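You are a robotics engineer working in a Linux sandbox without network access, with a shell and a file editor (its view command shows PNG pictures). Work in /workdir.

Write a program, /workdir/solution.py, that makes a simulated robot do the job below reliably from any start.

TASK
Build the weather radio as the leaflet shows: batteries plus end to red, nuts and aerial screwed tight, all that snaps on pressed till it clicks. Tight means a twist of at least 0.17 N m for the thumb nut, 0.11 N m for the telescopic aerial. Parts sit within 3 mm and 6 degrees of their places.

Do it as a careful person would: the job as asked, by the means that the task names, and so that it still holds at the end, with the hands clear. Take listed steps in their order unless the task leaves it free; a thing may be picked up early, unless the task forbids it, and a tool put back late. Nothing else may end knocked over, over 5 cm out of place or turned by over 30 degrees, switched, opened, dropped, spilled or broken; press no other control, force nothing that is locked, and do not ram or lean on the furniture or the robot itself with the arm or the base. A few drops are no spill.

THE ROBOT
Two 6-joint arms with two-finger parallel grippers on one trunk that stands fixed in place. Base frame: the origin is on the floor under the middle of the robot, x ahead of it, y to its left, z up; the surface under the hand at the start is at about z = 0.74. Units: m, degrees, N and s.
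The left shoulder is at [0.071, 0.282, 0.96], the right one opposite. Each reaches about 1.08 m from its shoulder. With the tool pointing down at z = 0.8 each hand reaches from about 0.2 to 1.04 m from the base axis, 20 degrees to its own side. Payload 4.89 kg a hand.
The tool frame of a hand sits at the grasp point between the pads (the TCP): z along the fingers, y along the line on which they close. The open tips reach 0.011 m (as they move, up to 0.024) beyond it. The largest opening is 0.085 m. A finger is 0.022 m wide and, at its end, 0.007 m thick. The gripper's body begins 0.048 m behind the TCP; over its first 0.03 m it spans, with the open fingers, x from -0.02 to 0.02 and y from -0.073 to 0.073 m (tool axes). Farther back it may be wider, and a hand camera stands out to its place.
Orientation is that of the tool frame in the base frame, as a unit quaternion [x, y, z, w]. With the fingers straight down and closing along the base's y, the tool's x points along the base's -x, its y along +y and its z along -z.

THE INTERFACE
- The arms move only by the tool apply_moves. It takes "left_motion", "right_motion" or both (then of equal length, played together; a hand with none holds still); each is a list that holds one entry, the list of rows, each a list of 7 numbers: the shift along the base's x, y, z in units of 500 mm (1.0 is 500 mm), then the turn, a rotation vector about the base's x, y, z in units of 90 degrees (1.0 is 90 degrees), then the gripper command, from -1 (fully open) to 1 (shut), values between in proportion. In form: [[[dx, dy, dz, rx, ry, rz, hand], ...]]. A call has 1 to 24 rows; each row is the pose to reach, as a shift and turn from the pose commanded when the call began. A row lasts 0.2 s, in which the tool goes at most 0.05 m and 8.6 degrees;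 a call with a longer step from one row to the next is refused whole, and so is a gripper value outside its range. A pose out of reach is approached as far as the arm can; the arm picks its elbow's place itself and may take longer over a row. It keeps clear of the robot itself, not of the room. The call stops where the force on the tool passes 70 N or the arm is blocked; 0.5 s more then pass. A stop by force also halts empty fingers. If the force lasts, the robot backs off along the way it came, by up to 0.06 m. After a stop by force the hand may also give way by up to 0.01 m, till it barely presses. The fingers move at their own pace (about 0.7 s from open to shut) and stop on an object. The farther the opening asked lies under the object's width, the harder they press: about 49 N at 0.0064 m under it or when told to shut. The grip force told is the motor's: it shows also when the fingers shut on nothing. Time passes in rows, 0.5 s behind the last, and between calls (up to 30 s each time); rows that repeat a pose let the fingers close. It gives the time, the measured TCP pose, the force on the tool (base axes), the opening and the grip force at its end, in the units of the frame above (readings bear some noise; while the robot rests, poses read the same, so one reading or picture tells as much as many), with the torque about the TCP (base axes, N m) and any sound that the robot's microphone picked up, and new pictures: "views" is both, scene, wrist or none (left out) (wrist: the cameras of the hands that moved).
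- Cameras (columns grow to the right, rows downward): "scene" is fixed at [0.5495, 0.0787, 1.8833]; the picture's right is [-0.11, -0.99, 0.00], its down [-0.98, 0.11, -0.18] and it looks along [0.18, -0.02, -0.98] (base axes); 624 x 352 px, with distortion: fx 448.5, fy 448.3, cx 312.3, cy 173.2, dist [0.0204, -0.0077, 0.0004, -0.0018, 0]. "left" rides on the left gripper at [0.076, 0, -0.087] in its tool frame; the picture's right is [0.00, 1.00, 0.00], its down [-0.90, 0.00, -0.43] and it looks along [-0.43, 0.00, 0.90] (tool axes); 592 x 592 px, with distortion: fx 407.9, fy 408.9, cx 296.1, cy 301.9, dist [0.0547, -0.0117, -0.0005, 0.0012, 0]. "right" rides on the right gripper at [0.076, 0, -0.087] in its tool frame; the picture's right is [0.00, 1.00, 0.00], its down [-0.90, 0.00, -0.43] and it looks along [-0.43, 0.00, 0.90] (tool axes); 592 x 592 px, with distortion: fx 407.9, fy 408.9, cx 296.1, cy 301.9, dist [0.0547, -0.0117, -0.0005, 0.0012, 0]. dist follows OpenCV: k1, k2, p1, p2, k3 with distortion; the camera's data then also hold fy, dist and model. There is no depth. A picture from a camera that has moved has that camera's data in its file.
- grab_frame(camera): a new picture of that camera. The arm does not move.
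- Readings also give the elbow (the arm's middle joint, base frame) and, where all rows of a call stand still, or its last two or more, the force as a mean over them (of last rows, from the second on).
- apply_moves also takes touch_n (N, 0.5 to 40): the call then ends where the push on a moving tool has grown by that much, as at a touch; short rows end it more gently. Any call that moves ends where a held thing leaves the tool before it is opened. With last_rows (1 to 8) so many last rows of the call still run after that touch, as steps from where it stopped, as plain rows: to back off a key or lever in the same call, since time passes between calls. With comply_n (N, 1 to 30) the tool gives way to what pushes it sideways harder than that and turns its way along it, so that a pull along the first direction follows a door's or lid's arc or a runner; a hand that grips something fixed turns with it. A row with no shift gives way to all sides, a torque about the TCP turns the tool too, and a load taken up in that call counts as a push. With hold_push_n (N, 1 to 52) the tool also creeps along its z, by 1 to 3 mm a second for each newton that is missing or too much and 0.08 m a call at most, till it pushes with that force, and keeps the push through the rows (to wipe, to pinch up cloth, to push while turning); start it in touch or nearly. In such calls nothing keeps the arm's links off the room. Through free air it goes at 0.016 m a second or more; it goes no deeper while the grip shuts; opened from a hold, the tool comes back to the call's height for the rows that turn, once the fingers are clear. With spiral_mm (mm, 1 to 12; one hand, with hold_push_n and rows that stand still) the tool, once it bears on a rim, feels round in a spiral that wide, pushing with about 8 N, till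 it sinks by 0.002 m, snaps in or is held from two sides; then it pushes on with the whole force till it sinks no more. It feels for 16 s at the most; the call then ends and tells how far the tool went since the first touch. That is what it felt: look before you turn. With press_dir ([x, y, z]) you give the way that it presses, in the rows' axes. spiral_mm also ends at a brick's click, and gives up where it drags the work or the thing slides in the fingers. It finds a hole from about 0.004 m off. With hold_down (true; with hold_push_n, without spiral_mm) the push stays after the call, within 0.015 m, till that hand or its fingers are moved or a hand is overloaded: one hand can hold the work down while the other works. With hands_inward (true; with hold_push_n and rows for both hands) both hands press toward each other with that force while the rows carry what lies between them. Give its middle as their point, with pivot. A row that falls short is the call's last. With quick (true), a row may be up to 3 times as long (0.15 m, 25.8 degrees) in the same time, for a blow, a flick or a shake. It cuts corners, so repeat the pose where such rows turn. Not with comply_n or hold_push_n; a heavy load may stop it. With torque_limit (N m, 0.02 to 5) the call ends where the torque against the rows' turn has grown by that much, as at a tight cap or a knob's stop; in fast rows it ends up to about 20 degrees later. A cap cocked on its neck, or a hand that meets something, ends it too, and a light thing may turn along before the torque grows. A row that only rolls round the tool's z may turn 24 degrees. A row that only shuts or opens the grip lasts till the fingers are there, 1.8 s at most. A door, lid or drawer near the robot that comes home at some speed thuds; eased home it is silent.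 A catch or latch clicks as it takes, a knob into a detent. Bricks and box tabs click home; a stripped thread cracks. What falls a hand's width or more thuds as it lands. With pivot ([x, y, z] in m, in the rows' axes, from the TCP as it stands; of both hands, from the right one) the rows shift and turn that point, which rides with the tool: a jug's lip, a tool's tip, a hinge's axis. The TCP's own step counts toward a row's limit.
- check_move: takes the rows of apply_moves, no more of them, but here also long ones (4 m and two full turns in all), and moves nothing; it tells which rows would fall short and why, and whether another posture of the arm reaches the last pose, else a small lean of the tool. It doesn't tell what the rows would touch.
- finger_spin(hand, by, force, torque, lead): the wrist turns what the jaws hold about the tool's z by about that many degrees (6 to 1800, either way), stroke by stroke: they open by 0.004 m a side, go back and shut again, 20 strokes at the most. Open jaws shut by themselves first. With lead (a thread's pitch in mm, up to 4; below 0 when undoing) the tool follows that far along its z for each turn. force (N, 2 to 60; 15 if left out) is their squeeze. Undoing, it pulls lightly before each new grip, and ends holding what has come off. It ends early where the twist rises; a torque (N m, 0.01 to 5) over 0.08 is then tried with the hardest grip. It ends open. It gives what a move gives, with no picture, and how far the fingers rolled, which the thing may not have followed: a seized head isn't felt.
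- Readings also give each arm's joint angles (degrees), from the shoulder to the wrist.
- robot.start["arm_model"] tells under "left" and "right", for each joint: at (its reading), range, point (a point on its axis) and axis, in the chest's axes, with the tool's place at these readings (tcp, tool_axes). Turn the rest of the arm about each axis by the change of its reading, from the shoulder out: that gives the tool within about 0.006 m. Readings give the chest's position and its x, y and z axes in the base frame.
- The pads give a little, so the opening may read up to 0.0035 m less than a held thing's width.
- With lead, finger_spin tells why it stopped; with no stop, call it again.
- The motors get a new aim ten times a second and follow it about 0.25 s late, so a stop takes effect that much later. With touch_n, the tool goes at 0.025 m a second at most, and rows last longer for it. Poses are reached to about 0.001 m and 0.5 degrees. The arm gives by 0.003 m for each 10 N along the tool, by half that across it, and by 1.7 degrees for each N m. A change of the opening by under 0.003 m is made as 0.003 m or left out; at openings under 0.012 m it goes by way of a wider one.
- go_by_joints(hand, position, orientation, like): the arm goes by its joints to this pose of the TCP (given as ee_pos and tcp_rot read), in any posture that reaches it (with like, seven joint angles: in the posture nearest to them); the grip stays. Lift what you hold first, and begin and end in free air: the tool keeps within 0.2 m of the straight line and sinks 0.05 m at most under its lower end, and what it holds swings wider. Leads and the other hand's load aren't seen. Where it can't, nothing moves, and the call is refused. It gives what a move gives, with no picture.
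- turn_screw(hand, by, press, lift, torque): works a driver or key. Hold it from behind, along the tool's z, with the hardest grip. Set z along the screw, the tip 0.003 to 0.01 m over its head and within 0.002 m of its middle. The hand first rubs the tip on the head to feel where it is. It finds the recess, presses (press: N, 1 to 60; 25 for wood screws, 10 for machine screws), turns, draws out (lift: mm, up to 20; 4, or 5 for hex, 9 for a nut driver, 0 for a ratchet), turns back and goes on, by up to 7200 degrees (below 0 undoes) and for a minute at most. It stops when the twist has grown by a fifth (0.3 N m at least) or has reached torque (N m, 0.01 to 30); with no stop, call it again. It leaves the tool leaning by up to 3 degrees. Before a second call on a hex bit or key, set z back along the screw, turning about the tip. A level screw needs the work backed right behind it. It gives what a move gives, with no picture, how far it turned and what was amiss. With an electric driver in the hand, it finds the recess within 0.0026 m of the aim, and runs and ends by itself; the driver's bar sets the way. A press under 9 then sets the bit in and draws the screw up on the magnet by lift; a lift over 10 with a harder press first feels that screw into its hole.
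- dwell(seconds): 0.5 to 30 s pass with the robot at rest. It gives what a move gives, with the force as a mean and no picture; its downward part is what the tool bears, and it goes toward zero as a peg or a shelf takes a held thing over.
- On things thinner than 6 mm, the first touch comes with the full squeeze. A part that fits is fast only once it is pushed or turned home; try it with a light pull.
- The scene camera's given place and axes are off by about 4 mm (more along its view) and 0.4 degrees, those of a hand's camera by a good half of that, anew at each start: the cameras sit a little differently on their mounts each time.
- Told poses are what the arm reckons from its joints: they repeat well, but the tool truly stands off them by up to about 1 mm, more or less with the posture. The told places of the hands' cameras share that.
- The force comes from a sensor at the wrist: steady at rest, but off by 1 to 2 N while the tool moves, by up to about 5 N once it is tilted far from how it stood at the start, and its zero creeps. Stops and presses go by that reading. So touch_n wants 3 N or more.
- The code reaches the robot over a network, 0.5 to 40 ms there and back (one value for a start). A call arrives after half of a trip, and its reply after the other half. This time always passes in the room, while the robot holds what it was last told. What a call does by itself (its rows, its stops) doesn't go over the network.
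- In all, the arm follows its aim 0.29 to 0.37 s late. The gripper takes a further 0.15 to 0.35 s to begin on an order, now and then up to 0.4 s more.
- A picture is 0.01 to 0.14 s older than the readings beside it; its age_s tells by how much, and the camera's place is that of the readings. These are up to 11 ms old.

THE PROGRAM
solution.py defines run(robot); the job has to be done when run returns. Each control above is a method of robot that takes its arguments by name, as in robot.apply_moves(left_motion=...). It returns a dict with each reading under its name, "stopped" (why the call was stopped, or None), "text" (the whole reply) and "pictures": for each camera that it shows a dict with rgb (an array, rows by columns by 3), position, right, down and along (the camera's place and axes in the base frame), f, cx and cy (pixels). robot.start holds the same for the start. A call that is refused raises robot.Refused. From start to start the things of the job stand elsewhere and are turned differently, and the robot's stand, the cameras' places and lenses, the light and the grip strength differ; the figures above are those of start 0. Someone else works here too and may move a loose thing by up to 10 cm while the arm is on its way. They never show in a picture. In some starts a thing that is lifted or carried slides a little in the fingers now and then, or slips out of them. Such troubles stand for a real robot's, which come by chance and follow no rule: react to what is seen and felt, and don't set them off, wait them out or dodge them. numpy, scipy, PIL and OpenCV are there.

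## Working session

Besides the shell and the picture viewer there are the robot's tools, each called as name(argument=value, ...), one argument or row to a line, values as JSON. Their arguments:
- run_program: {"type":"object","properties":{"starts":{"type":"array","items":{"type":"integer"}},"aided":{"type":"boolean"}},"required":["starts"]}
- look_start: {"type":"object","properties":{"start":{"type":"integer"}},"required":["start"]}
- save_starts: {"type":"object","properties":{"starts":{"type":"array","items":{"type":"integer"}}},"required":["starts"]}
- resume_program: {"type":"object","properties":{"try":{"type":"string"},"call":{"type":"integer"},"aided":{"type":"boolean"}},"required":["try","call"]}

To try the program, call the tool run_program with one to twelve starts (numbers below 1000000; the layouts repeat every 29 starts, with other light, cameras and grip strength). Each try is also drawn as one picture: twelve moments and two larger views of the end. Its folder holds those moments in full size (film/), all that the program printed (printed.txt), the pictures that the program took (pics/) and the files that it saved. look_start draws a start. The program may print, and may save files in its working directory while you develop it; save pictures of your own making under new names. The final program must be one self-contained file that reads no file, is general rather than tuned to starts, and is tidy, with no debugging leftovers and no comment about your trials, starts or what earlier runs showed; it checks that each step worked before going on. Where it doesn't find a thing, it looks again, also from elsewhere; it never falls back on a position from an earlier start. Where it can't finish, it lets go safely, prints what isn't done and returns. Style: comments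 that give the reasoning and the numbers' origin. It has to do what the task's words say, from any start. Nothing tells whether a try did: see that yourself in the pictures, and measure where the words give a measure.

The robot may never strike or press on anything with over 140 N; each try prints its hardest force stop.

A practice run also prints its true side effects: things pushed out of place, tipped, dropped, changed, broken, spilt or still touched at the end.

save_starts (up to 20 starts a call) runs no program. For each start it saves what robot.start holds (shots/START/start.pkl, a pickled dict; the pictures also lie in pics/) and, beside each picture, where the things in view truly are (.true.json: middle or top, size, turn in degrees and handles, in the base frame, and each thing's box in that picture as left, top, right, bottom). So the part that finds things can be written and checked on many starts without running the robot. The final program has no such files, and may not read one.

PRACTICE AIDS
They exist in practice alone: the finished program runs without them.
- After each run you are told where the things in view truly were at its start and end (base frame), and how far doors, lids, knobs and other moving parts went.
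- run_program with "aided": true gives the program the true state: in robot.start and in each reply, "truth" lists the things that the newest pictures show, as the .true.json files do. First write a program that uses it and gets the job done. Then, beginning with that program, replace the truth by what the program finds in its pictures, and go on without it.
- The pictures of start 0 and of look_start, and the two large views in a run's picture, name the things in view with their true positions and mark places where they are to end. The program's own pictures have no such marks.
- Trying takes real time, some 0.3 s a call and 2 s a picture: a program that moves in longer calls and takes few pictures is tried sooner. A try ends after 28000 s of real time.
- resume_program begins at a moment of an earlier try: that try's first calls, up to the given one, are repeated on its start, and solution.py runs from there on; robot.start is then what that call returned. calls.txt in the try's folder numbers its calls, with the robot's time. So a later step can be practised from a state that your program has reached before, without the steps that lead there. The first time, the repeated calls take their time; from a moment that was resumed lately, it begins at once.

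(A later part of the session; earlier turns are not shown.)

```bash
cd /workdir && cat src/e_arm.py dev/x.py dev/e10.py dev/lib.py dev/ba.py dev/mk.py dev/v.py
```

```text
# ---------------------------------------------------------------------------------------------
# The arms
# ---------------------------------------------------------------------------------------------

# Link lengths and offsets, read off robot.start["arm_model"].
UPPER_ARM, FOREARM, WRIST_ASIDE, WRIST_AHEAD, WRIST_TO_TCP = 0.425, 0.392, 0.134, 0.1, 0.242
FULL_OPENING = 0.085
FINGERS_DOWN = spin(Y, 180)


def tool_turn(heading=0.0, lean=0.0, roll=0.0):
    """Fingers down, swung by lean towards the heading, and rolled about their own axis (degrees)."""
    return spin(Z, heading) @ spin(Y, -lean) @ FINGERS_DOWN @ spin(Z, roll)


def tip_reach(opening):
    """How far the tips lie beyond the TCP: they swing on 57 mm links, from 11 mm open to 24 mm shut."""
    return np.sqrt(0.0572 ** 2 - (opening / 2 - 0.0049) ** 2) - 0.0325


def hand_spheres(opening):
    """The hand as rows (x, y, z, radius) in the tool frame, from its pictures by the other hand."""
    y, tip = opening / 2 / MM, tip_reach(opening) / MM
    finger = [(x, y + 3.5, tip - up, 3.5) for x in (-7.5, -2.5, 2.5, 7.5) for up in np.arange(3.5, 38, 5)]
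    finger += [(x, y + 7, tip - up, 6) for x in (-2.5, 2.5) for up in (11, 17, 23, 29, 35)]
    finger += [(x, y + out, tip - up, 10) for x in (-6, 6) for out, up in ((9, 47), (24, 52))]
    finger += [(x, (y + 24) * (1 - s) + (52 + y / 3) * s, (tip - 52) * (1 - s) - (70 + y / 3) * s, 13)
               for x in (-8, 8) for s in (0.33, 0.66, 1)]
    body = [(0, side, -70, 22) for side in (-22, 0, 22)] + [(0, 0, -up, 43) for up in (125, 165, 205)]
    body += [(80, 0, -103, 26), (52, 0, -118, 12), (-42, 0, -97, 22), (-42, 0, -114, 22)]    # camera, plug
    return np.array(finger + [(x, -y, z, r) for x, y, z, r in finger] + body) * MM


def finger_shape(opening):
    """What of its own hand a camera sees, in the tool frame."""
    y, tip = opening / 2 / MM, tip_reach(opening) / MM
    return [solid for s in (-1, 1) for solid in (
        box(0, s * (y + 3.5), tip - 38, tip, 22, 7, 'black'),
        box(0, s * (y + 7), tip - 40, tip - 5, 15, 12, 'black'),
        box(0, s * (y + 16), tip - 58, tip - 37, 30, 34, 'black'),
        box(0, s * (y / 2 + 34), -90, tip - 50, 40, 56, 'black'))] + [box(0, 0, -100, -49, 32, 80, 'black')]


class Mishap(Exception):
    """A step didn't go as planned; look again and try anew."""


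class Arm:
    def __init__(self, robot, side):
        self.robot, self.side, self.out = robot, side, 1 if side == 'left' else -1
        self.base = np.add(robot.start['chest position'], robot.start['arm_model'][side]['point'][0])
        self.mount_error = np.eye(4)
        self.top_colour = None
        self.asked = FULL_OPENING
        self.read(robot.start)

    def read(self, reply):
        side = self.side
        self.T = pose(reply[side + '_ee_pos'], Rotation.from_quat(reply[side + '_tcp_rot']).as_matrix())
        self.force, self.opening = np.array(reply[side + '_force']), reply[side + '_grip_width']
        self.stopped, self.text = reply['stopped'], reply['text']

    def solve(self, T):
        """Joint angles (rad) for tool poses with the elbow up, and the reach to spare (< 0: can't)."""
        x, y, z = T[..., :3, 0], T[..., :3, 1], T[..., :3, 2]
        wrist = T[..., :3, 3] - WRIST_TO_TCP * z - self.base
        heading = np.arctan2(wrist[..., 1], wrist[..., 0]) + self.out * np.arcsin(
            np.minimum(WRIST_ASIDE / np.hypot(wrist[..., 0], wrist[..., 1]), 1))
        ahead = np.stack([np.cos(heading), np.sin(heading), 0 * heading], -1)
        hinge = np.cross(Z, ahead)
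        link = unit(np.cross(z, hinge))
        u, v = ((wrist - WRIST_AHEAD * link) * ahead).sum(-1), (wrist - WRIST_AHEAD * link)[..., 2]
        elbow = np.arccos(np.clip((u * u + v * v - UPPER_ARM ** 2 - FOREARM ** 2) / (2 * UPPER_ARM * FOREARM), -1, 1))
        shoulder = np.arctan2(u, v) - np.arctan2(FOREARM * np.sin(elbow), UPPER_ARM + FOREARM * np.cos(elbow))
        pitch = np.arctan2(link[..., 2], (link * ahead).sum(-1))
        aside = np.arcsin(np.clip((z * hinge).sum(-1), -1, 1))
        roll = np.arctan2(-(y * link).sum(-1), -(x * link).sum(-1))
        # The roll joint ends at 175 degrees, and the wrist is singular when the tool points along the hinges.
        allowed = (np.abs(roll) < np.radians(170)) & (np.abs(aside) < np.radians(65)) & (np.abs(pitch) < 1.6)
        spare = np.where(allowed, UPPER_ARM + FOREARM - np.hypot(u, v), -1.0)
        return np.stack([heading, shoulder, elbow, pitch, aside, roll], -1), spare

    def reaches(self, T, spare=0.003):
        return self.solve(T)[1] > spare

    def posture(self, joints):
        """The tool's pose at these joint angles, and the forearm and wrist as spheres."""
        heading, shoulder, elbow, pitch, aside, roll = joints
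        ahead = np.array([np.cos(heading), np.sin(heading), 0])
        hinge = np.array([-ahead[1], ahead[0], 0])
        along = np.sin(shoulder + elbow) * ahead + np.cos(shoulder + elbow) * Z
        end = self.base + UPPER_ARM * (np.sin(shoulder) * ahead + np.cos(shoulder) * Z) + FOREARM * along
        bend = end - self.out * WRIST_ASIDE * hinge
        link, down = np.cos(pitch) * ahead + np.sin(pitch) * Z, np.sin(pitch) * ahead - np.cos(pitch) * Z
        z = np.sin(aside) * hinge + np.cos(aside) * down
        across = np.cos(aside) * hinge - np.sin(aside) * down
        x, y = -np.cos(roll) * link - np.sin(roll) * across, np.cos(roll) * across - np.sin(roll) * link
        wrist = bend + WRIST_AHEAD * link
        centres = [end - s * along for s in (0, 0.08, 0.16, 0.24)] + [(end + bend) / 2, bend, bend - 0.03 * link, wrist]
        return pose(wrist + WRIST_TO_TCP * z, np.c_[x, y, z]), np.c_[centres, np.full(len(centres), 0.062)]

    def spheres(self, T, opening):
        hand = hand_spheres(opening)
        return np.r_[np.c_[carry(T, hand[:, :3]), hand[:, 3]], self.posture(self.solve(T)[0])[1]]

    def sweep(self, A, B):
        """Tool poses on the straight way in joint space from A to B, within the limits of a row."""
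        a, b = self.solve(A)[0], self.solve(B)[0]
        rows = max(1, int(np.abs(b - a).max() / 0.3))
        while True:
            way = [self.posture(a + (b - a) * s)[0] for s in np.linspace(0, 1, rows + 1)]
            over = max(max(np.linalg.norm(Q[:3, 3] - P[:3, 3]) / 0.045, np.linalg.norm(turn_between(P, Q)) / 8)
                       for P, Q in zip(way, way[1:]))
            if over <= 1:
                return way[1:-1] + [B]
            rows = int(rows * over) + 1

    @staticmethod
    def line(A, B, step=0.04):
        """Tool poses on the straight line from A to B."""
        shift, turn = B[:3, 3] - A[:3, 3], turn_between(A, B)
        rows = int(max(np.linalg.norm(shift) / step, np.linalg.norm(turn) / 8)) + 1
        return [twisted(A, np.r_[shift, np.radians(turn)] * k / rows, A[:3, 3]) for k in range(1, rows + 1)]

    def follow(self, way, **options):
        """Runs through the poses, 24 rows a call; True unless it was stopped."""
        grip = float(np.clip(1 - 2 * self.asked / FULL_OPENING, -1, 1))
        for first in range(0, len(way), 24):
            rows = [[*map(float, (T[:3, 3] - self.T[:3, 3]) / 0.5), *map(float, turn_between(self.T, T) / 90), grip]
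                    for T in way[first:first + 24]]
            self.read(self.robot.apply_moves(**{self.side + '_motion': [rows]}, **options))
            if self.stopped:
                return False
        return True

    def move(self, T, step=0.04, **options):
        return self.follow(self.line(self.T, T, step), **options)

    def set_fingers(self, opening):
        self.asked = min(opening, FULL_OPENING)
        self.follow([self.T])

# experiment helpers (start 0)
import pickle
M1=@M1@
def topcol(v):
    im=v.rgb[::4,::4].reshape(-1,3); r,g,b=im.T+1
    m=(r/g>0.9)&(r/g<1.3)&(b/g>0.65)&(b/g<1.15)&(g>70)
    return np.median(im[m],0)
def yawof(T): return np.degrees(np.arctan2(T[1,0],T[0,0]))
def P(x,y,yw,z=.74): return pose([x,y,z])@spin(Z,yw)
def mm(*a): return pose(np.array(a)*MM)
def go(a,T):
    if not a.reaches(T,0): print('UNREACH',T[:3,3],a.solve(T)[1],np.degrees(a.solve(T)[0]))
    if not a.follow(a.sweep(a.T,T)): print('go stopped',a.text[:300])
def shot(a,name=None):
    r=a.robot.grab_frame(camera=a.side); p=r['pictures'][a.side]
    if name: d=dict(p); d['T']=a.T; d['opening']=a.opening; d['truth']=r.get('truth'); pickle.dump(d,open(name+'.pkl','wb'))
    v=View(p); v.balance(topcol(v)); v.T=v.told@np.array(M1[a.side=='right']); v.fing=(Shape(*finger_shape(a.opening),spacing=50),a.T.copy()); return v
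def st(a,tag,ref=None):
    t=a.text; snd=[l for l in t.split('\n') if any(k in l.lower() for k in ('sound','click','heard','microph','stopp','spiral','sank','felt'))]
    p=a.T[:3,3] if ref is None else carry(inverse(ref),a.T[:3,3])
    print(f'  {tag}: {np.round(p*1000,1)} F {a.force} w {a.opening}',snd)
def rel(A,B):
    D=inverse(A)@B; return f'{np.round(D[:3,3]*1000,1)} {np.round(turn_between(np.eye(4),D),1)}'
def head(a,p): return np.degrees(np.arctan2(p[1]-a.base[1],p[0]-a.base[0]))
def park(a): go(a,pose([0.45,0.45*a.out,1.05])@tool_turn())
KNOWN=('time_s','left_','right_','chest','left joints','right joints')
def st(a,tag,ref=None):
    snd=[l[:230].replace('the force on the tool changed by as much as was asked; the commanded pose now lies on the row\'s line, as far along as the tool got','touch') for l in a.text.split('\n') if l and not l.startswith(KNOWN)]
    p=a.T[:3,3] if ref is None else carry(inverse(ref),a.T[:3,3])
    tq=[l.split(': ')[1] for l in a.text.split('\n') if l.startswith(a.side+'_wrist_torque')]
    print(f'  {tag}: {np.round(p*1000,1)} F {a.force} tq {tq[0]} w {a.opening}',*snd)
def relax(a,ref=None):
    for k in range(5):
        f=-a.force@a.T[:3,2]
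        if f<2: break
        a.move(a.T@pose([0,0,-f/2200]),0.005); st(a,'relax',ref)
def truth(a,name,near):
    t=a.robot.grab_frame(camera=a.side).get('truth'); t=t['things'] if isinstance(t,dict) else t
    t=[x for x in t if x['name']==name]
    return min(t,key=lambda x:np.linalg.norm(np.array(x['centre'][:2])-near)) if t else None
FLAT=[.01,.01,.001,1e-4,1e-4,.1]
def pick(a,name,shape,F,K,G,w,leeway=FLAT,up=0.07):
    """F: rest frame; part = F@K; tool = F@G"""
    print(name); a.asked=w
    go(a,raised(F@G,up+0.03)); a.move(raised(F@G,up)); v=shot(a,name+'_a')
    a.move(raised(F@G,0.03)); v2=shot(a,name+'_b')
    T2,sh=fit([v,v2],shape,F@K,leeway,[v.fing]); print('  fit',rel(F,T2@inverse(K)),round(sh,2)); F=T2@inverse(K)
    a.move(F@G,0.008); a.set_fingers(0); st(a,'grip'); H=inverse(a.T)@F@K
    a.move(raised(a.T,0.03),0.01); a.move(raised(a.T,up-0.03)); v=shot(a,name+'_h')
    T2,sh=fit([v],shape,a.T@H,[.003,.003,.003,.05,.05,.05],[v.fing]); print('  inhand',rel(H,inverse(a.T)@T2),round(sh,2))
def place(a,name,S,wrel,forces=(8,15,25,40),high=0.08,over=0.025,pull=True,**kw):
    ref=pose(S[:3,3])
    go(a,raised(S,high)); a.move(raised(S,over)); shot(a,name+'_s')
    a.move(raised(S,-0.004),0.003,touch_n=4); st(a,'touch',ref)
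    for f in forces:
        a.follow([a.T]*6,hold_push_n=f,**kw); st(a,f'push {f}',ref)
    relax(a,ref)
    if pull:
        a.move(raised(a.T,0.003),0.001,touch_n=4); st(a,'pull',ref)
        a.move(raised(S,-0.004),0.003,touch_n=5); st(a,'down',ref); relax(a,ref)
    a.set_fingers(wrel); st(a,'open',ref); a.move(raised(a.T,0.07)); shot(a,name+'_e')
C=P(.8150,.0445,-90.2)
def press(a,name,top,R,forces=(10,20,25,30,35,40,45,50)):
    a.asked=0; S=pose(top+tip_reach(0)*Z)@R; ref=pose(S[:3,3])
    go(a,raised(S,.04)); a.set_fingers(0); a.move(raised(S,.008)); a.move(raised(S,-.004),.003,touch_n=4); st(a,name+' touch',ref)
    for f in forces:
        a.follow([a.T]*6,hold_push_n=f); st(a,f'push {f}',ref)
        if 'heard' in a.text: break
    a.move(raised(a.T,.06))
SWEET=np.array([-np.sin(np.radians(13.5)),0,np.cos(np.radians(13.5))]); EYE=np.array([.076,0,-.087])
def vp(a,target,dist,lean,roll):
    R=tool_turn(head(a,target),lean,roll); return pose(target-R[:3,:3]@(EYE+dist*SWEET))@R
def snap(a,name):
    r=a.robot.grab_frame(camera=a.side); d=dict(r['pictures'][a.side]); d['T']=a.T; d['opening']=a.opening; d['truth']=r.get('truth'); d['side']=a.side
    pickle.dump(d,open(name+'.pkl','wb')); t=d['truth']; return t['things'] if isinstance(t,dict) else t
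def run(robot):
    L,R=Arm(robot,'left'),Arm(robot,'right'); seen=[]
    pickle.dump(robot.start,open('start.pkl','wb'))
    park(R); ch=[t for t in robot.start['truth'] if t['name']=='radio chassis'] if not isinstance(robot.start['truth'],dict) else []
    for a,ys in ((L,(.36,.10)),(R,(-.40,-.14))):
        for k,(x,y) in enumerate([(.7,ys[0]),(.98,ys[0]),(.98,ys[1]),(.7,ys[1])]):
            go(a,vp(a,np.array([x,y,.74]),.38,15,150*a.out)); seen+=snap(a,f'{a.side}_s{k}')
        c=np.array([t for t in seen+ch if t['name']=='radio chassis'][0]['centre'])
        for k,(roll,lean,dist) in enumerate([(90,15,.27),(0,0,.27),(-90,15,.22)]):
            while not a.reaches(vp(a,c,dist,lean,roll*a.out)): lean+=5
            go(a,vp(a,c,dist,lean,roll*a.out)); snap(a,f'{a.side}_c{k}')
        if a is L: park(a)
import glob,pickle,os
for _f in sorted(glob.glob('/workdir/src/[a-z]_*.py')): exec(compile(open(_f).read(),_f,'exec'))
def load(f): return pickle.load(open(f,'rb'))
def topcol(v):
    im=v.rgb[::4,::4].reshape(-1,3); r,g,b=im.T+1
    m=(r/g>0.9)&(r/g<1.3)&(b/g>0.65)&(b/g<1.15)&(g>70)
    return np.median(im[m],0)
def mkview(f,fingers=True):
    p=load(f) if isinstance(f,str) else f; v=View(p); v.balance(topcol(v))
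    if fingers: v.hidden[365:,:170]=True; v.hidden[365:,432:]=True
    return v
def draw(v,items,sc=2,crop=None,gamma=0.8):
    im=cv2.resize((255*(np.clip(v.rgb,0,255)/255)**gamma).astype(np.uint8)[:,:,::-1],None,fx=sc,fy=sc,interpolation=cv2.INTER_CUBIC)
    allp=[]
    for it in items:
        shape,T=it[:2]; o=Outline(v,shape,T,it[2] if len(it)>2 else (),3000); px=v.project(carry(T,o.points)); off,w=o.match(T,3); allp.append(px)
        for p,a,b in zip(px,off,w):
            cv2.circle(im,tuple(np.round((p+0.5)*sc-0.5).astype(int)),1,(0,255,0) if b>0 and abs(a)<1.5 else (255,0,255),-1)
    if crop:
        c=np.vstack(allp); c=((c.min(0)+c.max(0))/2*sc).astype(int) if len(c) else np.array([300,300])*sc
        im=cv2.copyMakeBorder(im,crop,crop,crop,crop,0)[c[1]:c[1]+2*crop,c[0]:c[0]+2*crop]
    return im
def sheet(ims,cols,f='/workdir/dev/m.png'):
    ims=list(ims)
    while len(ims)%cols: ims.append(ims[0]*0)
    cv2.imwrite(f,np.vstack([np.hstack(ims[i:i+cols]) for i in range(0,len(ims),cols)]))
def yaw(T): return np.degrees(np.arctan2(T[1,0],T[0,0]))
from lib import *
def bundle(groups,mounts,iters=(10,8,6,4,3,3,3),dims=True,fitmount=True,dimsig=2.0):
    """groups: list of dict(solids,T,views=[(view,cam)],spacing,leeway); dims free per solid"""
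    for reach in iters:
        blocks=[];N=12
        for g in groups:
            g.setdefault('init',np.array(g['solids'],float)); g['solids']=np.array(g['solids'],float)
            g['shape']=Shape(*g['solids'],spacing=g.get('spacing',1.5)); g['o']=N; N+=6+7*len(g['solids'])
        H=np.zeros((N,N));b=np.zeros(N);res=[]
        for g in groups:
            sh,T=g['shape'],g['T']
            for v,c in g['views']:
                v.T=v.told@mounts[c]
                o=Outline(v,sh,T,g.get('others',()),2000); off,w=o.match(T,reach)
                if not len(off): continue
                w=robust(off,w,reach)/5; J=np.zeros((len(off),N)); S=o.slopes(T,T[:3,3]); J[:,g['o']:g['o']+6]=S
                Sc=-o.slopes(T,v.eye); J[:,6*c:6*c+6]=np.c_[Sc[:,:3]@v.T[:3,:3],Sc[:,3:]@v.T[:3,:3]]
                sol=sh.edges(carry(inverse(T),v.eye))[2][o.index]; u=(o.points-sh.centre[sol])/sh.half[sol]; gl=S[:,:3]@T[:3,:3]*MM
                for n,(s,uu,gg) in enumerate(zip(sol,u,gl)):
                    k=g['o']+6+7*s; J[n,k:k+2]=gg[:2]
                    J[n,k+2]=gg[2]*(1-uu[2])/2; J[n,k+5]=gg[2]*(1+uu[2])/2
                    if sh.round[s]:
                        r=np.hypot(*uu[:2]); J[n,k+(3 if r>0.99 else 6)]=gg[:2]@uu[:2]/r
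                    else: J[n,k+3:k+5]=gg[:2]*uu[:2]
                H+=J.T@(J*w[:,None]); b+=J.T@(w*off); res.append(np.sqrt((w*off**2).sum()/w.sum()))
        P=np.zeros(N); P[:12]=1/np.square([.003]*3+[.005]*3+[.003]*3+[.005]*3) if fitmount else 1e14
        for g in groups:
            P[g['o']:g['o']+6]=1/np.square(g.get('leeway',[.01,.01,1e-5,1e-5,1e-5,.1]))
            n=len(g['solids']); sg=np.full((n,7),dimsig if dims else 1e-4); sg[:,2]=np.where(g['init'][:,2]-g['init'][:,5]<g.get('floor',0.1),1e-4,sg[:,2])
            for s in g.get('fixed',[]): sg[s]=1e-4
            P[g['o']+6:g['o']+6+7*n]=1/sg.ravel()**2
        x=np.linalg.solve(H+np.diag(P),b)
        for c in (0,1): mounts[c]=mounts[c]@twisted(np.eye(4),x[6*c:6*c+6],np.zeros(3))
        for g in groups:
            g['T']=twisted(g['T'],x[g['o']:g['o']+6],g['T'][:3,3]); d=x[g['o']+6:g['o']+6+7*len(g['solids'])].reshape(-1,7); s=g['solids']
            s[:,:2]+=d[:,:2]; s[:,2]+=(d[:,2]+d[:,5])/2; s[:,5]=np.maximum(s[:,5]+(d[:,5]-d[:,2])/2,0.05); s[:,3]+=d[:,3]; s[:,4]+=np.where(s[:,6]>=0,d[:,3],d[:,4]); s[:,6]+=np.where(s[:,6]>0,d[:,6],0)
            s[:,3:5]=np.maximum(s[:,3:5],0.3)
    print('rms',np.round(res,2))
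    for c in (0,1): print('mount',np.round(mounts[c][:3,3]*1000,2),np.round(turn_between(np.eye(4),mounts[c]),2))
    for g in groups: print(g.get('name'),np.round(g['T'][:3,3],4),round(yaw(g['T']),2))
def show(g):
    names=list(COLOURS)
    for s in g['solids']:
        if s[6]<0: print(f" box({s[0]:.1f},{s[1]:.1f}, {s[2]-s[5]:.1f},{s[2]+s[5]:.1f}, {2*s[3]:.1f},{2*s[4]:.1f},{names[int(s[7])]})",end='')
        else: print(f" disc({s[0]:.1f},{s[1]:.1f}, {s[2]-s[5]:.1f},{s[2]+s[5]:.1f}, {s[3]:.1f},{names[int(s[7])]},{s[6]:.1f})",end='')
    print()
import sys,glob,pickle,numpy as np
s=''.join(open(f).read() for f in sorted(glob.glob('/workdir/src/[a-e]_*.py')))
s+=open('/workdir/dev/x.py').read().replace('@M1@',repr([m.tolist() for m in pickle.load(open('/workdir/dev/M1.pkl','rb'))]))
s+=open('/workdir/dev/'+sys.argv[1]).read()
open('/workdir/solution.py','w').write(s)
import pickle,sys,cv2,numpy as np
# usage: v.py scale cols files...
sc=float(sys.argv[1]); cols=int(sys.argv[2]); ims=[]
for f in sys.argv[3:]:
    im=pickle.load(open(f,'rb'))['rgb'][:,:,::-1] if f.endswith('pkl') else cv2.imread(f)
    im=cv2.resize(im,None,fx=sc,fy=sc,interpolation=cv2.INTER_CUBIC if sc>1 else cv2.INTER_AREA)
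    cv2.putText(im,f.split('/')[-1][:-4],(4,16),0,0.5,(0,255,255),1)
    ims.append(im)
H=max(i.shape[0] for i in ims);W=max(i.shape[1] for i in ims)
ims=[cv2.copyMakeBorder(i,0,H-i.shape[0],0,W-i.shape[1],0) for i in ims]
while len(ims)%cols: ims.append(ims[0]*0)
cv2.imwrite('/workdir/dev/m.png',np.vstack([np.hstack(ims[i:i+cols]) for i in range(0,len(ims),cols)]))
```

run_program(
  starts=[41,42,43,44,45,46,47,48,49,50,51,52],
  aided=true,
)

```text
start 41: the program ran to its end; ended at 47 s after 30 calls; force stops 0; side effects: none; picture: runs/017_start41/film.png
truly, at the start (base frame, m): radio chassis middle [0.815, -0.005, 0.769], turned -90.0 degrees; loudspeaker middle [0.747, -0.384, 0.756], turned 178.0 degrees; dynamo middle [0.96, -0.095, 0.766], turned 16.0 degrees; tuner board middle [0.721, 0.329, 0.76], turned 147.0 degrees; radio panel middle [0.895, 0.331, 0.754], turned 82.0 degrees; ferrite rod middle [0.651, -0.402, 0.748], turned -39.0 degrees; radio battery middle [0.918, -0.437, 0.753], turned 64.0 degrees; radio battery middle [0.95, 0.043, 0.753], turned 33.0 degrees; radio battery middle [0.73, -0.236, 0.753], turned -132.0 degrees; battery lid middle [0.998, -0.275, 0.752], turned 25.0 degrees; thumb nut middle [0.654, -0.073, 0.748], turned 119.0 degrees; thumb nut middle [0.721, 0.178, 0.748], turned 77.0 degrees; telescopic aerial middle [0.651, -0.31, 0.815], turned -91.0 degrees; small knob middle [0.653, 0.136, 0.749], turned 43.0 degrees; small knob middle [0.656, -0.013, 0.749], turned 33.0 degrees; tuning knob middle [0.698, 0.08, 0.749], turned 72.0 degrees
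truly, at the end (base frame, m): radio chassis middle [0.815, -0.005, 0.769], turned -90.0 degrees; loudspeaker middle [0.747, -0.384, 0.756], turned 178.0 degrees; dynamo middle [0.96, -0.095, 0.766], turned 16.0 degrees; tuner board middle [0.721, 0.329, 0.76], turned 147.0 degrees; radio panel middle [0.895, 0.331, 0.754], turned 82.0 degrees; ferrite rod middle [0.651, -0.402, 0.748], turned -39.0 degrees; radio battery middle [0.95, 0.043, 0.753], turned 33.0 degrees; radio battery middle [0.73, -0.236, 0.753], turned -132.0 degrees; battery lid middle [0.998, -0.275, 0.752], turned 25.0 degrees; thumb nut middle [0.654, -0.073, 0.748], turned 119.0 degrees; thumb nut middle [0.721, 0.178, 0.748], turned 77.0 degrees; telescopic aerial middle [0.651, -0.31, 0.815], turned -91.0 degrees; small knob middle [0.653, 0.136, 0.749], turned 43.0 degrees; small knob middle [0.656, -0.013, 0.749], turned 33.0 degrees; tuning knob middle [0.698, 0.08, 0.749], turned 72.0 degrees; winding crank middle [0.948, 0.139, 0.749], turned -176.0 degrees

start 42: the program ran to its end; ended at 46 s after 30 calls; force stops 0; side effects: none; picture: runs/017_start42/film.png
truly, at the start (base frame, m): radio chassis middle [0.841, 0.071, 0.769], turned 2.0 degrees; loudspeaker middle [0.734, -0.22, 0.756], turned 52.0 degrees; dynamo middle [0.736, -0.321, 0.766], turned -145.0 degrees; tuner board middle [0.711, 0.307, 0.76], turned -86.0 degrees; radio panel middle [0.889, 0.322, 0.754], turned -97.0 degrees; ferrite rod middle [0.629, -0.041, 0.748], turned -3.0 degrees; radio battery middle [0.839, -0.234, 0.758], turned 4.0 degrees; radio battery middle [0.71, -0.444, 0.753], turned 19.0 degrees; radio battery middle [0.957, -0.099, 0.753], turned -55.0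 degrees; battery lid middle [1.001, -0.302, 0.752], turned -84.0 degrees; thumb nut middle [0.637, 0.041, 0.748], turned -52.0 degrees; thumb nut middle [0.696, -0.108, 0.748], turned -142.0 degrees; telescopic aerial middle [0.636, -0.302, 0.815], turned -96.0 degrees; small knob middle [0.73, 0.196, 0.749], turned 41.0 degrees; small knob middle [0.753, -0.099, 0.749], turned -103.0 degrees; tuning knob middle [0.885, -0.058, 0.749], turned -41.0 degrees
truly, at the end (base frame, m): radio chassis middle [0.841, 0.071, 0.769], turned 2.0 degrees; dynamo middle [0.736, -0.321, 0.766], turned -145.0 degrees; tuner board middle [0.711, 0.307, 0.76], turned -86.0 degrees; radio panel middle [0.889, 0.322, 0.754], turned -97.0 degrees; ferrite rod middle [0.629, -0.041, 0.748], turned -3.0 degrees; radio battery middle [0.839, -0.234, 0.758], turned 4.0 degrees; radio battery middle [0.957, -0.099, 0.753], turned -55.0 degrees; battery lid middle [1.001, -0.302, 0.752], turned -84.0 degrees; thumb nut middle [0.637, 0.041, 0.748], turned -52.0 degrees; thumb nut middle [0.696, -0.108, 0.748], turned -142.0 degrees; telescopic aerial middle [0.636, -0.302, 0.815], turned -96.0 degrees; small knob middle [0.73, 0.196, 0.749], turned 41.0 degrees; small knob middle [0.753, -0.099, 0.749], turned -103.0 degrees; tuning knob middle [0.885, -0.058, 0.749], turned -41.0 degrees; winding crank middle [0.646, 0.108, 0.749], turned -90.0 degrees; alert lamp middle [0.659, -0.37, 0.747], turned 45.0 degrees

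start 43: the program ran to its end; ended at 50 s after 30 calls; force stops 0; side effects: none; picture: runs/017_start43/film.png
truly, at the start (base frame, m): radio chassis middle [0.898, -0.03, 0.769], turned -92.0 degrees; loudspeaker middle [0.752, -0.103, 0.756], turned -81.0 degrees; dynamo middle [0.788, -0.376, 0.766], turned 105.0 degrees; tuner board middle [0.76, 0.288, 0.76], turned 90.0 degrees; radio panel middle [0.952, 0.295, 0.754], turned -74.0 degrees; ferrite rod middle [0.771, -0.292, 0.748], turned 5.0 degrees; radio battery middle [1.021, 0.037, 0.753], turned -76.0 degrees; radio battery middle [0.925, -0.319, 0.758], turned -83.0 degrees; radio battery middle [0.861, -0.433, 0.753], turned -152.0 degrees; battery lid middle [1.085, -0.335, 0.752], turned 174.0 degrees; thumb nut middle [0.773, -0.033, 0.748], turned -153.0 degrees; thumb nut middle [0.714, -0.008, 0.748], turned 14.0 degrees; telescopic aerial middle [0.688, -0.317, 0.815], turned -86.0 degrees; small knob middle [0.666, 0.306, 0.749], turned -179.0 degrees; small knob middle [0.68, 0.113, 0.749], turned 21.0 degrees; tuning knob middle [0.647, 0.02, 0.749], turned -151.0 degrees
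truly, at the end (base frame, m): radio chassis middle [0.898, -0.03, 0.769], turned -92.0 degrees; loudspeaker middle [0.752, -0.103, 0.756], turned -81.0 degrees; dynamo middle [0.788, -0.376, 0.766], turned 105.0 degrees; tuner board middle [0.76, 0.288, 0.76], turned 90.0 degrees; radio panel middle [0.952, 0.295, 0.754], turned -74.0 degrees; ferrite rod middle [0.771, -0.292, 0.748], turned 5.0 degrees; radio battery middle [1.021, 0.037, 0.753], turned -76.0 degrees; radio battery middle [0.925, -0.319, 0.758], turned -83.0 degrees; radio battery middle [0.861, -0.433, 0.753], turned -152.0 degrees; battery lid middle [1.085, -0.335, 0.752], turned 174.0 degrees; thumb nut middle [0.773, -0.033, 0.748], turned -153.0 degrees; thumb nut middle [0.714, -0.008, 0.748], turned 14.0 degrees; telescopic aerial middle [0.688, -0.317, 0.815], turned -86.0 degrees; small knob middle [0.666, 0.306, 0.749], turned -179.0 degrees; small knob middle [0.68, 0.113, 0.749], turned 21.0 degrees; tuning knob middle [0.647, 0.02, 0.749], turned -151.0 degrees

start 44: the program ran to its end; ended at 48 s after 30 calls; force stops 0; side effects: none; picture: runs/017_start44/film.png
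truly, at the start (base frame, m): radio chassis middle [0.802, -0.034, 0.769], turned -94.0 degrees; loudspeaker middle [0.738, -0.267, 0.756], turned -93.0 degrees; dynamo middle [0.94, -0.245, 0.766], turned 26.0 degrees; tuner board middle [0.68, 0.347, 0.76], turned -170.0 degrees; radio panel middle [0.861, 0.24, 0.754], turned -92.0 degrees; ferrite rod middle [0.649, -0.471, 0.748], turned 46.0 degrees; radio battery middle [0.811, -0.465, 0.753], turned 15.0 degrees; radio battery middle [0.64, -0.006, 0.753], turned 110.0 degrees; radio battery middle [0.729, -0.382, 0.753], turned -78.0 degrees; battery lid middle [1.039, -0.381, 0.752], turned 5.0 degrees; thumb nut middle [0.727, 0.19, 0.748], turned -176.0 degrees; thumb nut middle [0.621, -0.071, 0.748], turned -48.0 degrees; telescopic aerial middle [0.636, -0.398, 0.815], turned -99.0 degrees; small knob middle [0.939, 0.1, 0.749], turned 72.0 degrees; small knob middle [0.636, -0.142, 0.749], turned 94.0 degrees; tuning knob middle [0.657, 0.256, 0.749], turned -126.0 degrees
truly, at the end (base frame, m): radio chassis middle [0.802, -0.034, 0.769], turned -94.0 degrees; loudspeaker middle [0.738, -0.267, 0.756], turned -93.0 degrees; dynamo middle [0.94, -0.245, 0.766], turned 26.0 degrees; tuner board middle [0.68, 0.347, 0.76], turned -170.0 degrees; radio panel middle [0.861, 0.24, 0.754], turned -92.0 degrees; ferrite rod middle [0.649, -0.471, 0.748], turned 46.0 degrees; radio battery middle [0.811, -0.465, 0.753], turned 15.0 degrees; radio battery middle [0.64, -0.006, 0.753], turned 110.0 degrees; radio battery middle [0.729, -0.382, 0.753], turned -78.0 degrees; battery lid middle [1.039, -0.381, 0.752], turned 5.0 degrees; thumb nut middle [0.727, 0.19, 0.748], turned -176.0 degrees;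 thumb nut middle [0.621, -0.071, 0.748], turned -48.0 degrees; telescopic aerial middle [0.636, -0.398, 0.815], turned -99.0 degrees; small knob middle [0.939, 0.1, 0.749], turned 72.0 degrees; small knob middle [0.636, -0.142, 0.749], turned 94.0 degrees; tuning knob middle [0.657, 0.256, 0.749], turned -126.0 degrees

start 45: the program ran to its end; ended at 46 s after 30 calls; force stops 0; side effects: none; picture: runs/017_start45/film.png
truly, at the start (base frame, m): radio chassis middle [0.806, -0.031, 0.769], turned -88.0 degrees; loudspeaker middle [0.958, -0.17, 0.756], turned -54.0 degrees; dynamo middle [0.683, -0.129, 0.766], turned 88.0 degrees; tuner board middle [0.659, 0.274, 0.76], turned -59.0 degrees; radio panel middle [0.884, 0.26, 0.754], turned -86.0 degrees; ferrite rod middle [0.817, -0.336, 0.754], turned -74.0 degrees; radio battery middle [0.958, -0.256, 0.753], turned -168.0 degrees; radio battery middle [0.94, -0.066, 0.753], turned -91.0 degrees; radio battery middle [0.773, -0.437, 0.753], turned 162.0 degrees; battery lid middle [0.966, -0.422, 0.752], turned -169.0 degrees; thumb nut middle [0.719, -0.278, 0.748], turned 65.0 degrees; thumb nut middle [0.699, -0.21, 0.748], turned 35.0 degrees; telescopic aerial middle [0.645, -0.413, 0.815], turned -87.0 degrees; small knob middle [0.755, 0.158, 0.749], turned -57.0 degrees; small knob middle [0.647, 0.008, 0.749], turned 64.0 degrees; tuning knob middle [0.619, -0.115, 0.749], turned -3.0 degrees
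truly, at the end (base frame, m): radio chassis middle [0.806, -0.031, 0.769], turned -88.0 degrees; loudspeaker middle [0.958, -0.17, 0.756], turned -54.0 degrees; dynamo middle [0.683, -0.129, 0.766], turned 88.0 degrees; tuner board middle [0.659, 0.274, 0.76], turned -59.0 degrees; radio panel middle [0.884, 0.26, 0.754], turned -86.0 degrees; ferrite rod middle [0.817, -0.336, 0.754], turned -74.0 degrees; radio battery middle [0.958, -0.256, 0.753], turned -168.0 degrees; radio battery middle [0.94, -0.066, 0.753], turned -91.0 degrees; radio battery middle [0.773, -0.437, 0.753], turned 162.0 degrees; battery lid middle [0.966, -0.422, 0.752], turned -169.0 degrees; thumb nut middle [0.719, -0.278, 0.748], turned 65.0 degrees; thumb nut middle [0.699, -0.21, 0.748], turned 35.0 degrees; telescopic aerial middle [0.645, -0.413, 0.815], turned -87.0 degrees; small knob middle [0.755, 0.158, 0.749], turned -57.0 degrees; small knob middle [0.647, 0.008, 0.749], turned 64.0 degrees; tuning knob middle [0.619, -0.115, 0.749], turned -3.0 degrees

start 46: the program ran to its end; ended at 51 s after 30 calls; force stops 0; side effects: none; picture: runs/017_start46/film.png
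truly, at the start (base frame, m): radio chassis middle [0.858, -0.089, 0.769], turned -88.0 degrees; loudspeaker middle [0.701, -0.19, 0.756], turned 73.0 degrees; dynamo middle [0.89, -0.52, 0.766], turned 0.0 degrees; tuner board middle [0.755, 0.184, 0.76], turned -91.0 degrees; radio panel middle [0.947, 0.239, 0.754], turned 11.0 degrees; ferrite rod middle [0.729, -0.102, 0.748], turned -129.0 degrees; radio battery middle [1.015, -0.27, 0.753], turned -110.0 degrees; radio battery middle [1.033, -0.157, 0.753], turned 127.0 degrees; radio battery middle [1.014, -0.383, 0.753], turned -89.0 degrees; battery lid middle [1.073, -0.414, 0.752], turned 10.0 degrees; thumb nut middle [0.704, -0.074, 0.748], turned 136.0 degrees; thumb nut middle [0.782, -0.477, 0.748], turned -12.0 degrees; telescopic aerial middle [0.758, -0.383, 0.815], turned -89.0 degrees; small knob middle [0.688, 0.119, 0.749], turned 162.0 degrees; small knob middle [0.666, 0.2, 0.749], turned 23.0 degrees; tuning knob middle [0.73, 0.047, 0.749], turned 117.0 degrees
truly, at the end (base frame, m): radio chassis middle [0.858, -0.089, 0.769], turned -88.0 degrees; loudspeaker middle [0.701, -0.19, 0.756], turned 73.0 degrees; dynamo middle [0.89, -0.52, 0.766], turned 0.0 degrees; radio panel middle [0.947, 0.239, 0.754], turned 11.0 degrees; ferrite rod middle [0.729, -0.102, 0.748], turned -129.0 degrees; radio battery middle [1.015, -0.27, 0.753], turned -110.0 degrees; radio battery middle [1.033, -0.157, 0.753], turned 127.0 degrees; radio battery middle [1.014, -0.383, 0.753], turned -89.0 degrees; battery lid middle [1.073, -0.414, 0.752], turned 10.0 degrees; thumb nut middle [0.704, -0.074, 0.748], turned 136.0 degrees; thumb nut middle [0.782, -0.477, 0.748], turned -12.0 degrees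; telescopic aerial middle [0.758, -0.383, 0.815], turned -89.0 degrees; small knob middle [0.688, 0.119, 0.749], turned 162.0 degrees; tuning knob middle [0.73, 0.047, 0.749], turned 117.0 degrees; winding crank middle [0.906, 0.096, 0.749], turned 162.0 degrees; alert lamp middle [0.689, -0.315, 0.747], turned -158.0 degrees

start 47: the program ran to its end; ended at 49 s after 30 calls; force stops 0; side effects: none; picture: runs/017_start47/film.png
truly, at the start (base frame, m): radio chassis middle [0.802, -0.004, 0.769], turned -89.0 degrees; loudspeaker middle [0.694, -0.427, 0.756], turned -56.0 degrees; dynamo middle [0.738, -0.296, 0.766], turned 167.0 degrees; tuner board middle [0.701, 0.283, 0.76], turned -66.0 degrees; radio panel middle [0.901, 0.311, 0.754], turned -76.0 degrees; ferrite rod middle [0.597, -0.374, 0.748], turned 86.0 degrees; radio battery middle [0.751, -0.401, 0.753], turned -63.0 degrees; radio battery middle [1.078, -0.282, 0.753], turned 80.0 degrees; radio battery middle [0.708, -0.229, 0.753], turned -93.0 degrees; battery lid middle [0.972, -0.298, 0.752], turned -10.0 degrees; thumb nut middle [0.662, 0.035, 0.748], turned -44.0 degrees; thumb nut middle [0.681, -0.14, 0.748], turned -157.0 degrees; telescopic aerial middle [0.648, -0.328, 0.815], turned -90.0 degrees; small knob middle [0.939, -0.034, 0.749], turned 89.0 degrees; small knob middle [0.967, 0.102, 0.749], turned 166.0 degrees; tuning knob middle [0.753, -0.195, 0.749], turned -98.0 degrees
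truly, at the end (base frame, m): radio chassis middle [0.802, -0.004, 0.769], turned -89.0 degrees; tuner board middle [0.701, 0.283, 0.76], turned -66.0 degrees; radio panel middle [0.901, 0.311, 0.754], turned -76.0 degrees; radio battery middle [1.078, -0.282, 0.753], turned 80.0 degrees; radio battery middle [0.708, -0.229, 0.753], turned -93.0 degrees; battery lid middle [0.972, -0.298, 0.752], turned -10.0 degrees; thumb nut middle [0.662, 0.035, 0.748], turned -44.0 degrees; small knob middle [0.939, -0.034, 0.749], turned 89.0 degrees; small knob middle [0.967, 0.102, 0.749], turned 166.0 degrees; winding crank middle [0.668, 0.11, 0.749], turned 87.0 degrees; lamp dome middle [0.605, 0.091, 0.753], turned -107.0 degrees; battery rest middle [0.838, -0.271, 0.744], turned -81.0 degrees; radio leaflet middle [1.127, 0.025, 0.873], turned -93.0 degrees

start 48: the program ran to its end; ended at 44 s after 30 calls; force stops 0; side effects: none; picture: runs/017_start48/film.png
truly, at the start (base frame, m): radio chassis middle [0.815, 0.095, 0.769], turned -90.0 degrees; loudspeaker middle [0.767, -0.328, 0.756], turned 2.0 degrees; dynamo middle [0.737, -0.172, 0.766], turned 54.0 degrees; tuner board middle [0.687, 0.386, 0.76], turned -76.0 degrees; radio panel middle [0.921, 0.371, 0.754], turned -95.0 degrees; ferrite rod middle [0.752, -0.109, 0.748], turned 179.0 degrees; radio battery middle [0.739, -0.263, 0.753], turned 22.0 degrees; radio battery middle [0.84, -0.166, 0.758], turned 0.0 degrees; radio battery middle [0.876, -0.344, 0.753], turned -24.0 degrees; battery lid middle [1.009, -0.193, 0.752], turned 67.0 degrees; thumb nut middle [0.974, 0.132, 0.748], turned 165.0 degrees; thumb nut middle [0.667, 0.0, 0.748], turned -137.0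 degrees; telescopic aerial middle [0.648, -0.228, 0.815], turned -90.0 degrees; small knob middle [0.66, -0.056, 0.749], turned -25.0 degrees; small knob middle [0.963, 0.083, 0.749], turned -79.0 degrees; tuning knob middle [0.697, 0.084, 0.749], turned -176.0 degrees
truly, at the end (base frame, m): radio chassis middle [0.815, 0.095, 0.769], turned -90.0 degrees; loudspeaker middle [0.767, -0.328, 0.756], turned 2.0 degrees; dynamo middle [0.737, -0.172, 0.766], turned 54.0 degrees; tuner board middle [0.687, 0.386, 0.76], turned -76.0 degrees; radio panel middle [0.921, 0.371, 0.754], turned -95.0 degrees; ferrite rod middle [0.752, -0.109, 0.748], turned 179.0 degrees; radio battery middle [0.84, -0.166, 0.758], turned 0.0 degrees; radio battery middle [0.876, -0.344, 0.753], turned -24.0 degrees; battery lid middle [1.009, -0.193, 0.752], turned 67.0 degrees; thumb nut middle [0.974, 0.132, 0.748], turned 165.0 degrees; thumb nut middle [0.667, 0.0, 0.748], turned -137.0 degrees; telescopic aerial middle [0.648, -0.228, 0.815], turned -90.0 degrees; small knob middle [0.66, -0.056, 0.749], turned -25.0 degrees; small knob middle [0.963, 0.083, 0.749], turned -79.0 degrees; tuning knob middle [0.697, 0.084, 0.749], turned -176.0 degrees; winding crank middle [0.637, 0.059, 0.749], turned -111.0 degrees

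start 49: the program ran to its end; ended at 48 s after 30 calls; force stops 0; side effects: none; picture: runs/017_start49/film.png
truly, at the start (base frame, m): radio chassis middle [0.81, 0.087, 0.769], turned -88.0 degrees; loudspeaker middle [0.932, -0.264, 0.756], turned -59.0 degrees; dynamo middle [0.712, -0.363, 0.766], turned -71.0 degrees; tuner board middle [0.738, 0.405, 0.76], turned 83.0 degrees; radio panel middle [0.885, 0.39, 0.754], turned -84.0 degrees; ferrite rod middle [0.759, -0.202, 0.748], turned -21.0 degrees; radio battery middle [0.952, 0.212, 0.753], turned 148.0 degrees; radio battery middle [0.737, -0.272, 0.753], turned 165.0 degrees; radio battery middle [0.849, -0.301, 0.753], turned -163.0 degrees; battery lid middle [0.968, -0.111, 0.752], turned 174.0 degrees; thumb nut middle [0.95, 0.008, 0.748], turned 42.0 degrees; thumb nut middle [0.631, 0.012, 0.748], turned -58.0 degrees; telescopic aerial middle [0.675, -0.201, 0.815], turned -78.0 degrees; small knob middle [0.717, 0.287, 0.749], turned -35.0 degrees; small knob middle [0.959, 0.122, 0.749], turned -99.0 degrees; tuning knob middle [0.631, 0.106, 0.749], turned 50.0 degrees
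truly, at the end (base frame, m): radio chassis middle [0.81, 0.087, 0.769], turned -88.0 degrees; loudspeaker middle [0.932, -0.264, 0.756], turned -59.0 degrees; dynamo middle [0.712, -0.363, 0.766], turned -71.0 degrees; tuner board middle [0.738, 0.405, 0.76], turned 83.0 degrees; radio panel middle [0.885, 0.39, 0.754], turned -84.0 degrees; ferrite rod middle [0.759, -0.202, 0.748], turned -21.0 degrees; radio battery middle [0.952, 0.212, 0.753], turned 148.0 degrees; radio battery middle [0.737, -0.272, 0.753], turned 165.0 degrees; radio battery middle [0.849, -0.301, 0.753], turned -163.0 degrees; battery lid middle [0.968, -0.111, 0.752], turned 174.0 degrees; thumb nut middle [0.95, 0.008, 0.748], turned 42.0 degrees; telescopic aerial middle [0.675, -0.201, 0.815], turned -78.0 degrees; small knob middle [0.717, 0.287, 0.749], turned -35.0 degrees; small knob middle [0.959, 0.122, 0.749], turned -99.0 degrees; alert lamp middle [0.673, -0.053, 0.75], turned 128.0 degrees; lamp dome middle [0.663, 0.455, 0.753], turned 58.0 degrees

start 50: the program ran to its end; ended at 49 s after 30 calls; force stops 0; side effects: none; picture: runs/017_start50/film.png
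truly, at the start (base frame, m): radio chassis middle [0.802, -0.001, 0.769], turned -89.0 degrees; loudspeaker middle [0.806, -0.408, 0.756], turned 104.0 degrees; dynamo middle [0.646, 0.051, 0.766], turned 66.0 degrees; tuner board middle [0.668, 0.399, 0.76], turned -1.0 degrees; radio panel middle [0.92, 0.311, 0.754], turned -91.0 degrees; ferrite rod middle [0.661, -0.399, 0.748], turned -9.0 degrees; radio battery middle [0.944, -0.072, 0.753], turned -70.0 degrees; radio battery middle [0.99, -0.186, 0.753], turned 96.0 degrees; radio battery middle [0.755, -0.232, 0.753], turned -142.0 degrees; battery lid middle [1.0, -0.32, 0.752], turned -121.0 degrees; thumb nut middle [0.955, 0.019, 0.748], turned -150.0 degrees; thumb nut middle [0.724, -0.354, 0.748], turned -155.0 degrees; telescopic aerial middle [0.631, -0.306, 0.815], turned -105.0 degrees; small knob middle [1.009, 0.063, 0.749], turned 74.0 degrees; small knob middle [0.729, 0.301, 0.749], turned -78.0 degrees; tuning knob middle [0.76, 0.191, 0.749], turned -23.0 degrees
truly, at the end (base frame, m): radio chassis middle [0.802, -0.001, 0.769], turned -89.0 degrees; dynamo middle [0.646, 0.051, 0.766], turned 66.0 degrees; tuner board middle [0.668, 0.399, 0.76], turned -1.0 degrees; radio panel middle [0.92, 0.311, 0.754], turned -91.0 degrees; ferrite rod middle [0.661, -0.399, 0.748], turned -9.0 degrees; radio battery middle [0.944, -0.072, 0.753], turned -70.0 degrees; radio battery middle [0.99, -0.186, 0.753], turned 96.0 degrees; battery lid middle [1.0, -0.32, 0.752], turned -121.0 degrees; thumb nut middle [0.955, 0.019, 0.748], turned -150.0 degrees; thumb nut middle [0.724, -0.354, 0.748], turned -155.0 degrees; telescopic aerial middle [0.631, -0.306, 0.815], turned -105.0 degrees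; small knob middle [1.009, 0.063, 0.749], turned 74.0 degrees; small knob middle [0.729, 0.301, 0.749], turned -78.0 degrees; tuning knob middle [0.76, 0.191, 0.749], turned -23.0 degrees; winding crank middle [0.651, -0.12, 0.749], turned 56.0 degrees; alert lamp middle [0.924, -0.209, 0.747], turned -21.0 degrees

start 51: the program ran to its end; ended at 50 s after 30 calls; force stops 0; side effects: none; picture: runs/017_start51/film.png
truly, at the start (base frame, m): radio chassis middle [0.868, 0.085, 0.769], turned -89.0 degrees; loudspeaker middle [0.815, -0.344, 0.756], turned 58.0 degrees; dynamo middle [0.697, -0.288, 0.766], turned -17.0 degrees; tuner board middle [0.74, 0.196, 0.76], turned 84.0 degrees; radio panel middle [0.929, 0.411, 0.754], turned -154.0 degrees; ferrite rod middle [0.657, 0.089, 0.748], turned -112.0 degrees; radio battery middle [0.794, -0.116, 0.753], turned -86.0 degrees; radio battery middle [1.011, -0.021, 0.753], turned 19.0 degrees; radio battery middle [0.796, -0.227, 0.753], turned -143.0 degrees; battery lid middle [1.099, -0.213, 0.752], turned -113.0 degrees; thumb nut middle [0.727, 0.34, 0.748], turned -65.0 degrees; thumb nut middle [0.711, 0.062, 0.748], turned -16.0 degrees; telescopic aerial middle [0.692, -0.212, 0.815], turned -95.0 degrees; small knob middle [1.028, 0.182, 0.749], turned -151.0 degrees; small knob middle [0.983, 0.078, 0.749], turned 22.0 degrees; tuning knob middle [0.707, 0.003, 0.749], turned -6.0 degrees
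truly, at the end (base frame, m): radio chassis middle [0.868, 0.085, 0.769], turned -89.0 degrees; loudspeaker middle [0.815, -0.344, 0.756], turned 58.0 degrees; dynamo middle [0.697, -0.288, 0.766], turned -17.0 degrees; tuner board middle [0.74, 0.196, 0.76], turned 84.0 degrees; radio panel middle [0.929, 0.411, 0.754], turned -154.0 degrees; radio battery middle [0.794, -0.116, 0.753], turned -86.0 degrees; radio battery middle [1.011, -0.021, 0.753], turned 19.0 degrees; radio battery middle [0.796, -0.227, 0.753], turned -143.0 degrees; battery lid middle [1.099, -0.213, 0.752], turned -113.0 degrees; thumb nut middle [0.727, 0.34, 0.748], turned -65.0 degrees; thumb nut middle [0.711, 0.062, 0.748], turned -16.0 degrees; telescopic aerial middle [0.692, -0.212, 0.815], turned -95.0 degrees; small knob middle [1.028, 0.182, 0.749], turned -151.0 degrees; small knob middle [0.983, 0.078, 0.749], turned 22.0 degrees; winding crank middle [0.696, 0.424, 0.749], turned -70.0 degrees; alert lamp middle [0.761, 0.092, 0.747], turned -63.0 degrees

start 52: the program ran to its end; ended at 46 s after 30 calls; force stops 0; side effects: none; picture: runs/017_start52/film.png
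truly, at the start (base frame, m): radio chassis middle [0.815, -0.105, 0.769], turned -90.0 degrees; loudspeaker middle [0.947, -0.173, 0.756], turned 120.0 degrees; dynamo middle [0.905, -0.532, 0.766], turned 163.0 degrees; tuner board middle [0.957, -0.021, 0.76], turned 101.0 degrees; radio panel middle [0.789, 0.235, 0.754], turned -92.0 degrees; ferrite rod middle [0.632, -0.243, 0.748], turned 123.0 degrees; radio battery middle [0.781, -0.512, 0.753], turned 135.0 degrees; radio battery middle [0.779, -0.293, 0.753], turned 72.0 degrees; radio battery middle [0.665, -0.541, 0.753], turned -142.0 degrees; battery lid middle [1.051, -0.43, 0.752], turned -79.0 degrees; thumb nut middle [0.607, -0.104, 0.748], turned -86.0 degrees; thumb nut middle [0.693, -0.145, 0.748], turned -106.0 degrees; telescopic aerial middle [0.688, -0.427, 0.815], turned -89.0 degrees; small knob middle [0.613, -0.15, 0.749], turned 88.0 degrees; small knob middle [0.913, 0.165, 0.749], turned 29.0 degrees; tuning knob middle [0.679, -0.036, 0.749], turned 70.0 degrees
truly, at the end (base frame, m): radio chassis middle [0.815, -0.105, 0.769], turned -90.0 degrees; loudspeaker middle [0.947, -0.173, 0.756], turned 120.0 degrees; dynamo middle [0.905, -0.532, 0.766], turned 163.0 degrees; tuner board middle [0.957, -0.021, 0.76], turned 101.0 degrees; radio panel middle [0.789, 0.235, 0.754], turned -92.0 degrees; ferrite rod middle [0.632, -0.243, 0.748], turned 123.0 degrees; radio battery middle [0.781, -0.512, 0.753], turned 135.0 degrees; radio battery middle [0.779, -0.293, 0.753], turned 72.0 degrees; radio battery middle [0.665, -0.541, 0.753], turned -142.0 degrees; battery lid middle [1.051, -0.43, 0.752], turned -79.0 degrees; thumb nut middle [0.607, -0.104, 0.748], turned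 -86.0 degrees; thumb nut middle [0.693, -0.145, 0.748], turned -106.0 degrees; telescopic aerial middle [0.688, -0.427, 0.815], turned -89.0 degrees; small knob middle [0.613, -0.15, 0.749], turned 88.0 degrees; small knob middle [0.913, 0.165, 0.749], turned 29.0 degrees; tuning knob middle [0.679, -0.036, 0.749], turned 70.0 degrees
```

```bash
cd /workdir && python dev/v.py 0.8 4 runs/016_start29/{left,right}_s{0,1,2,3}.pkl
```

```text
(no output)
```

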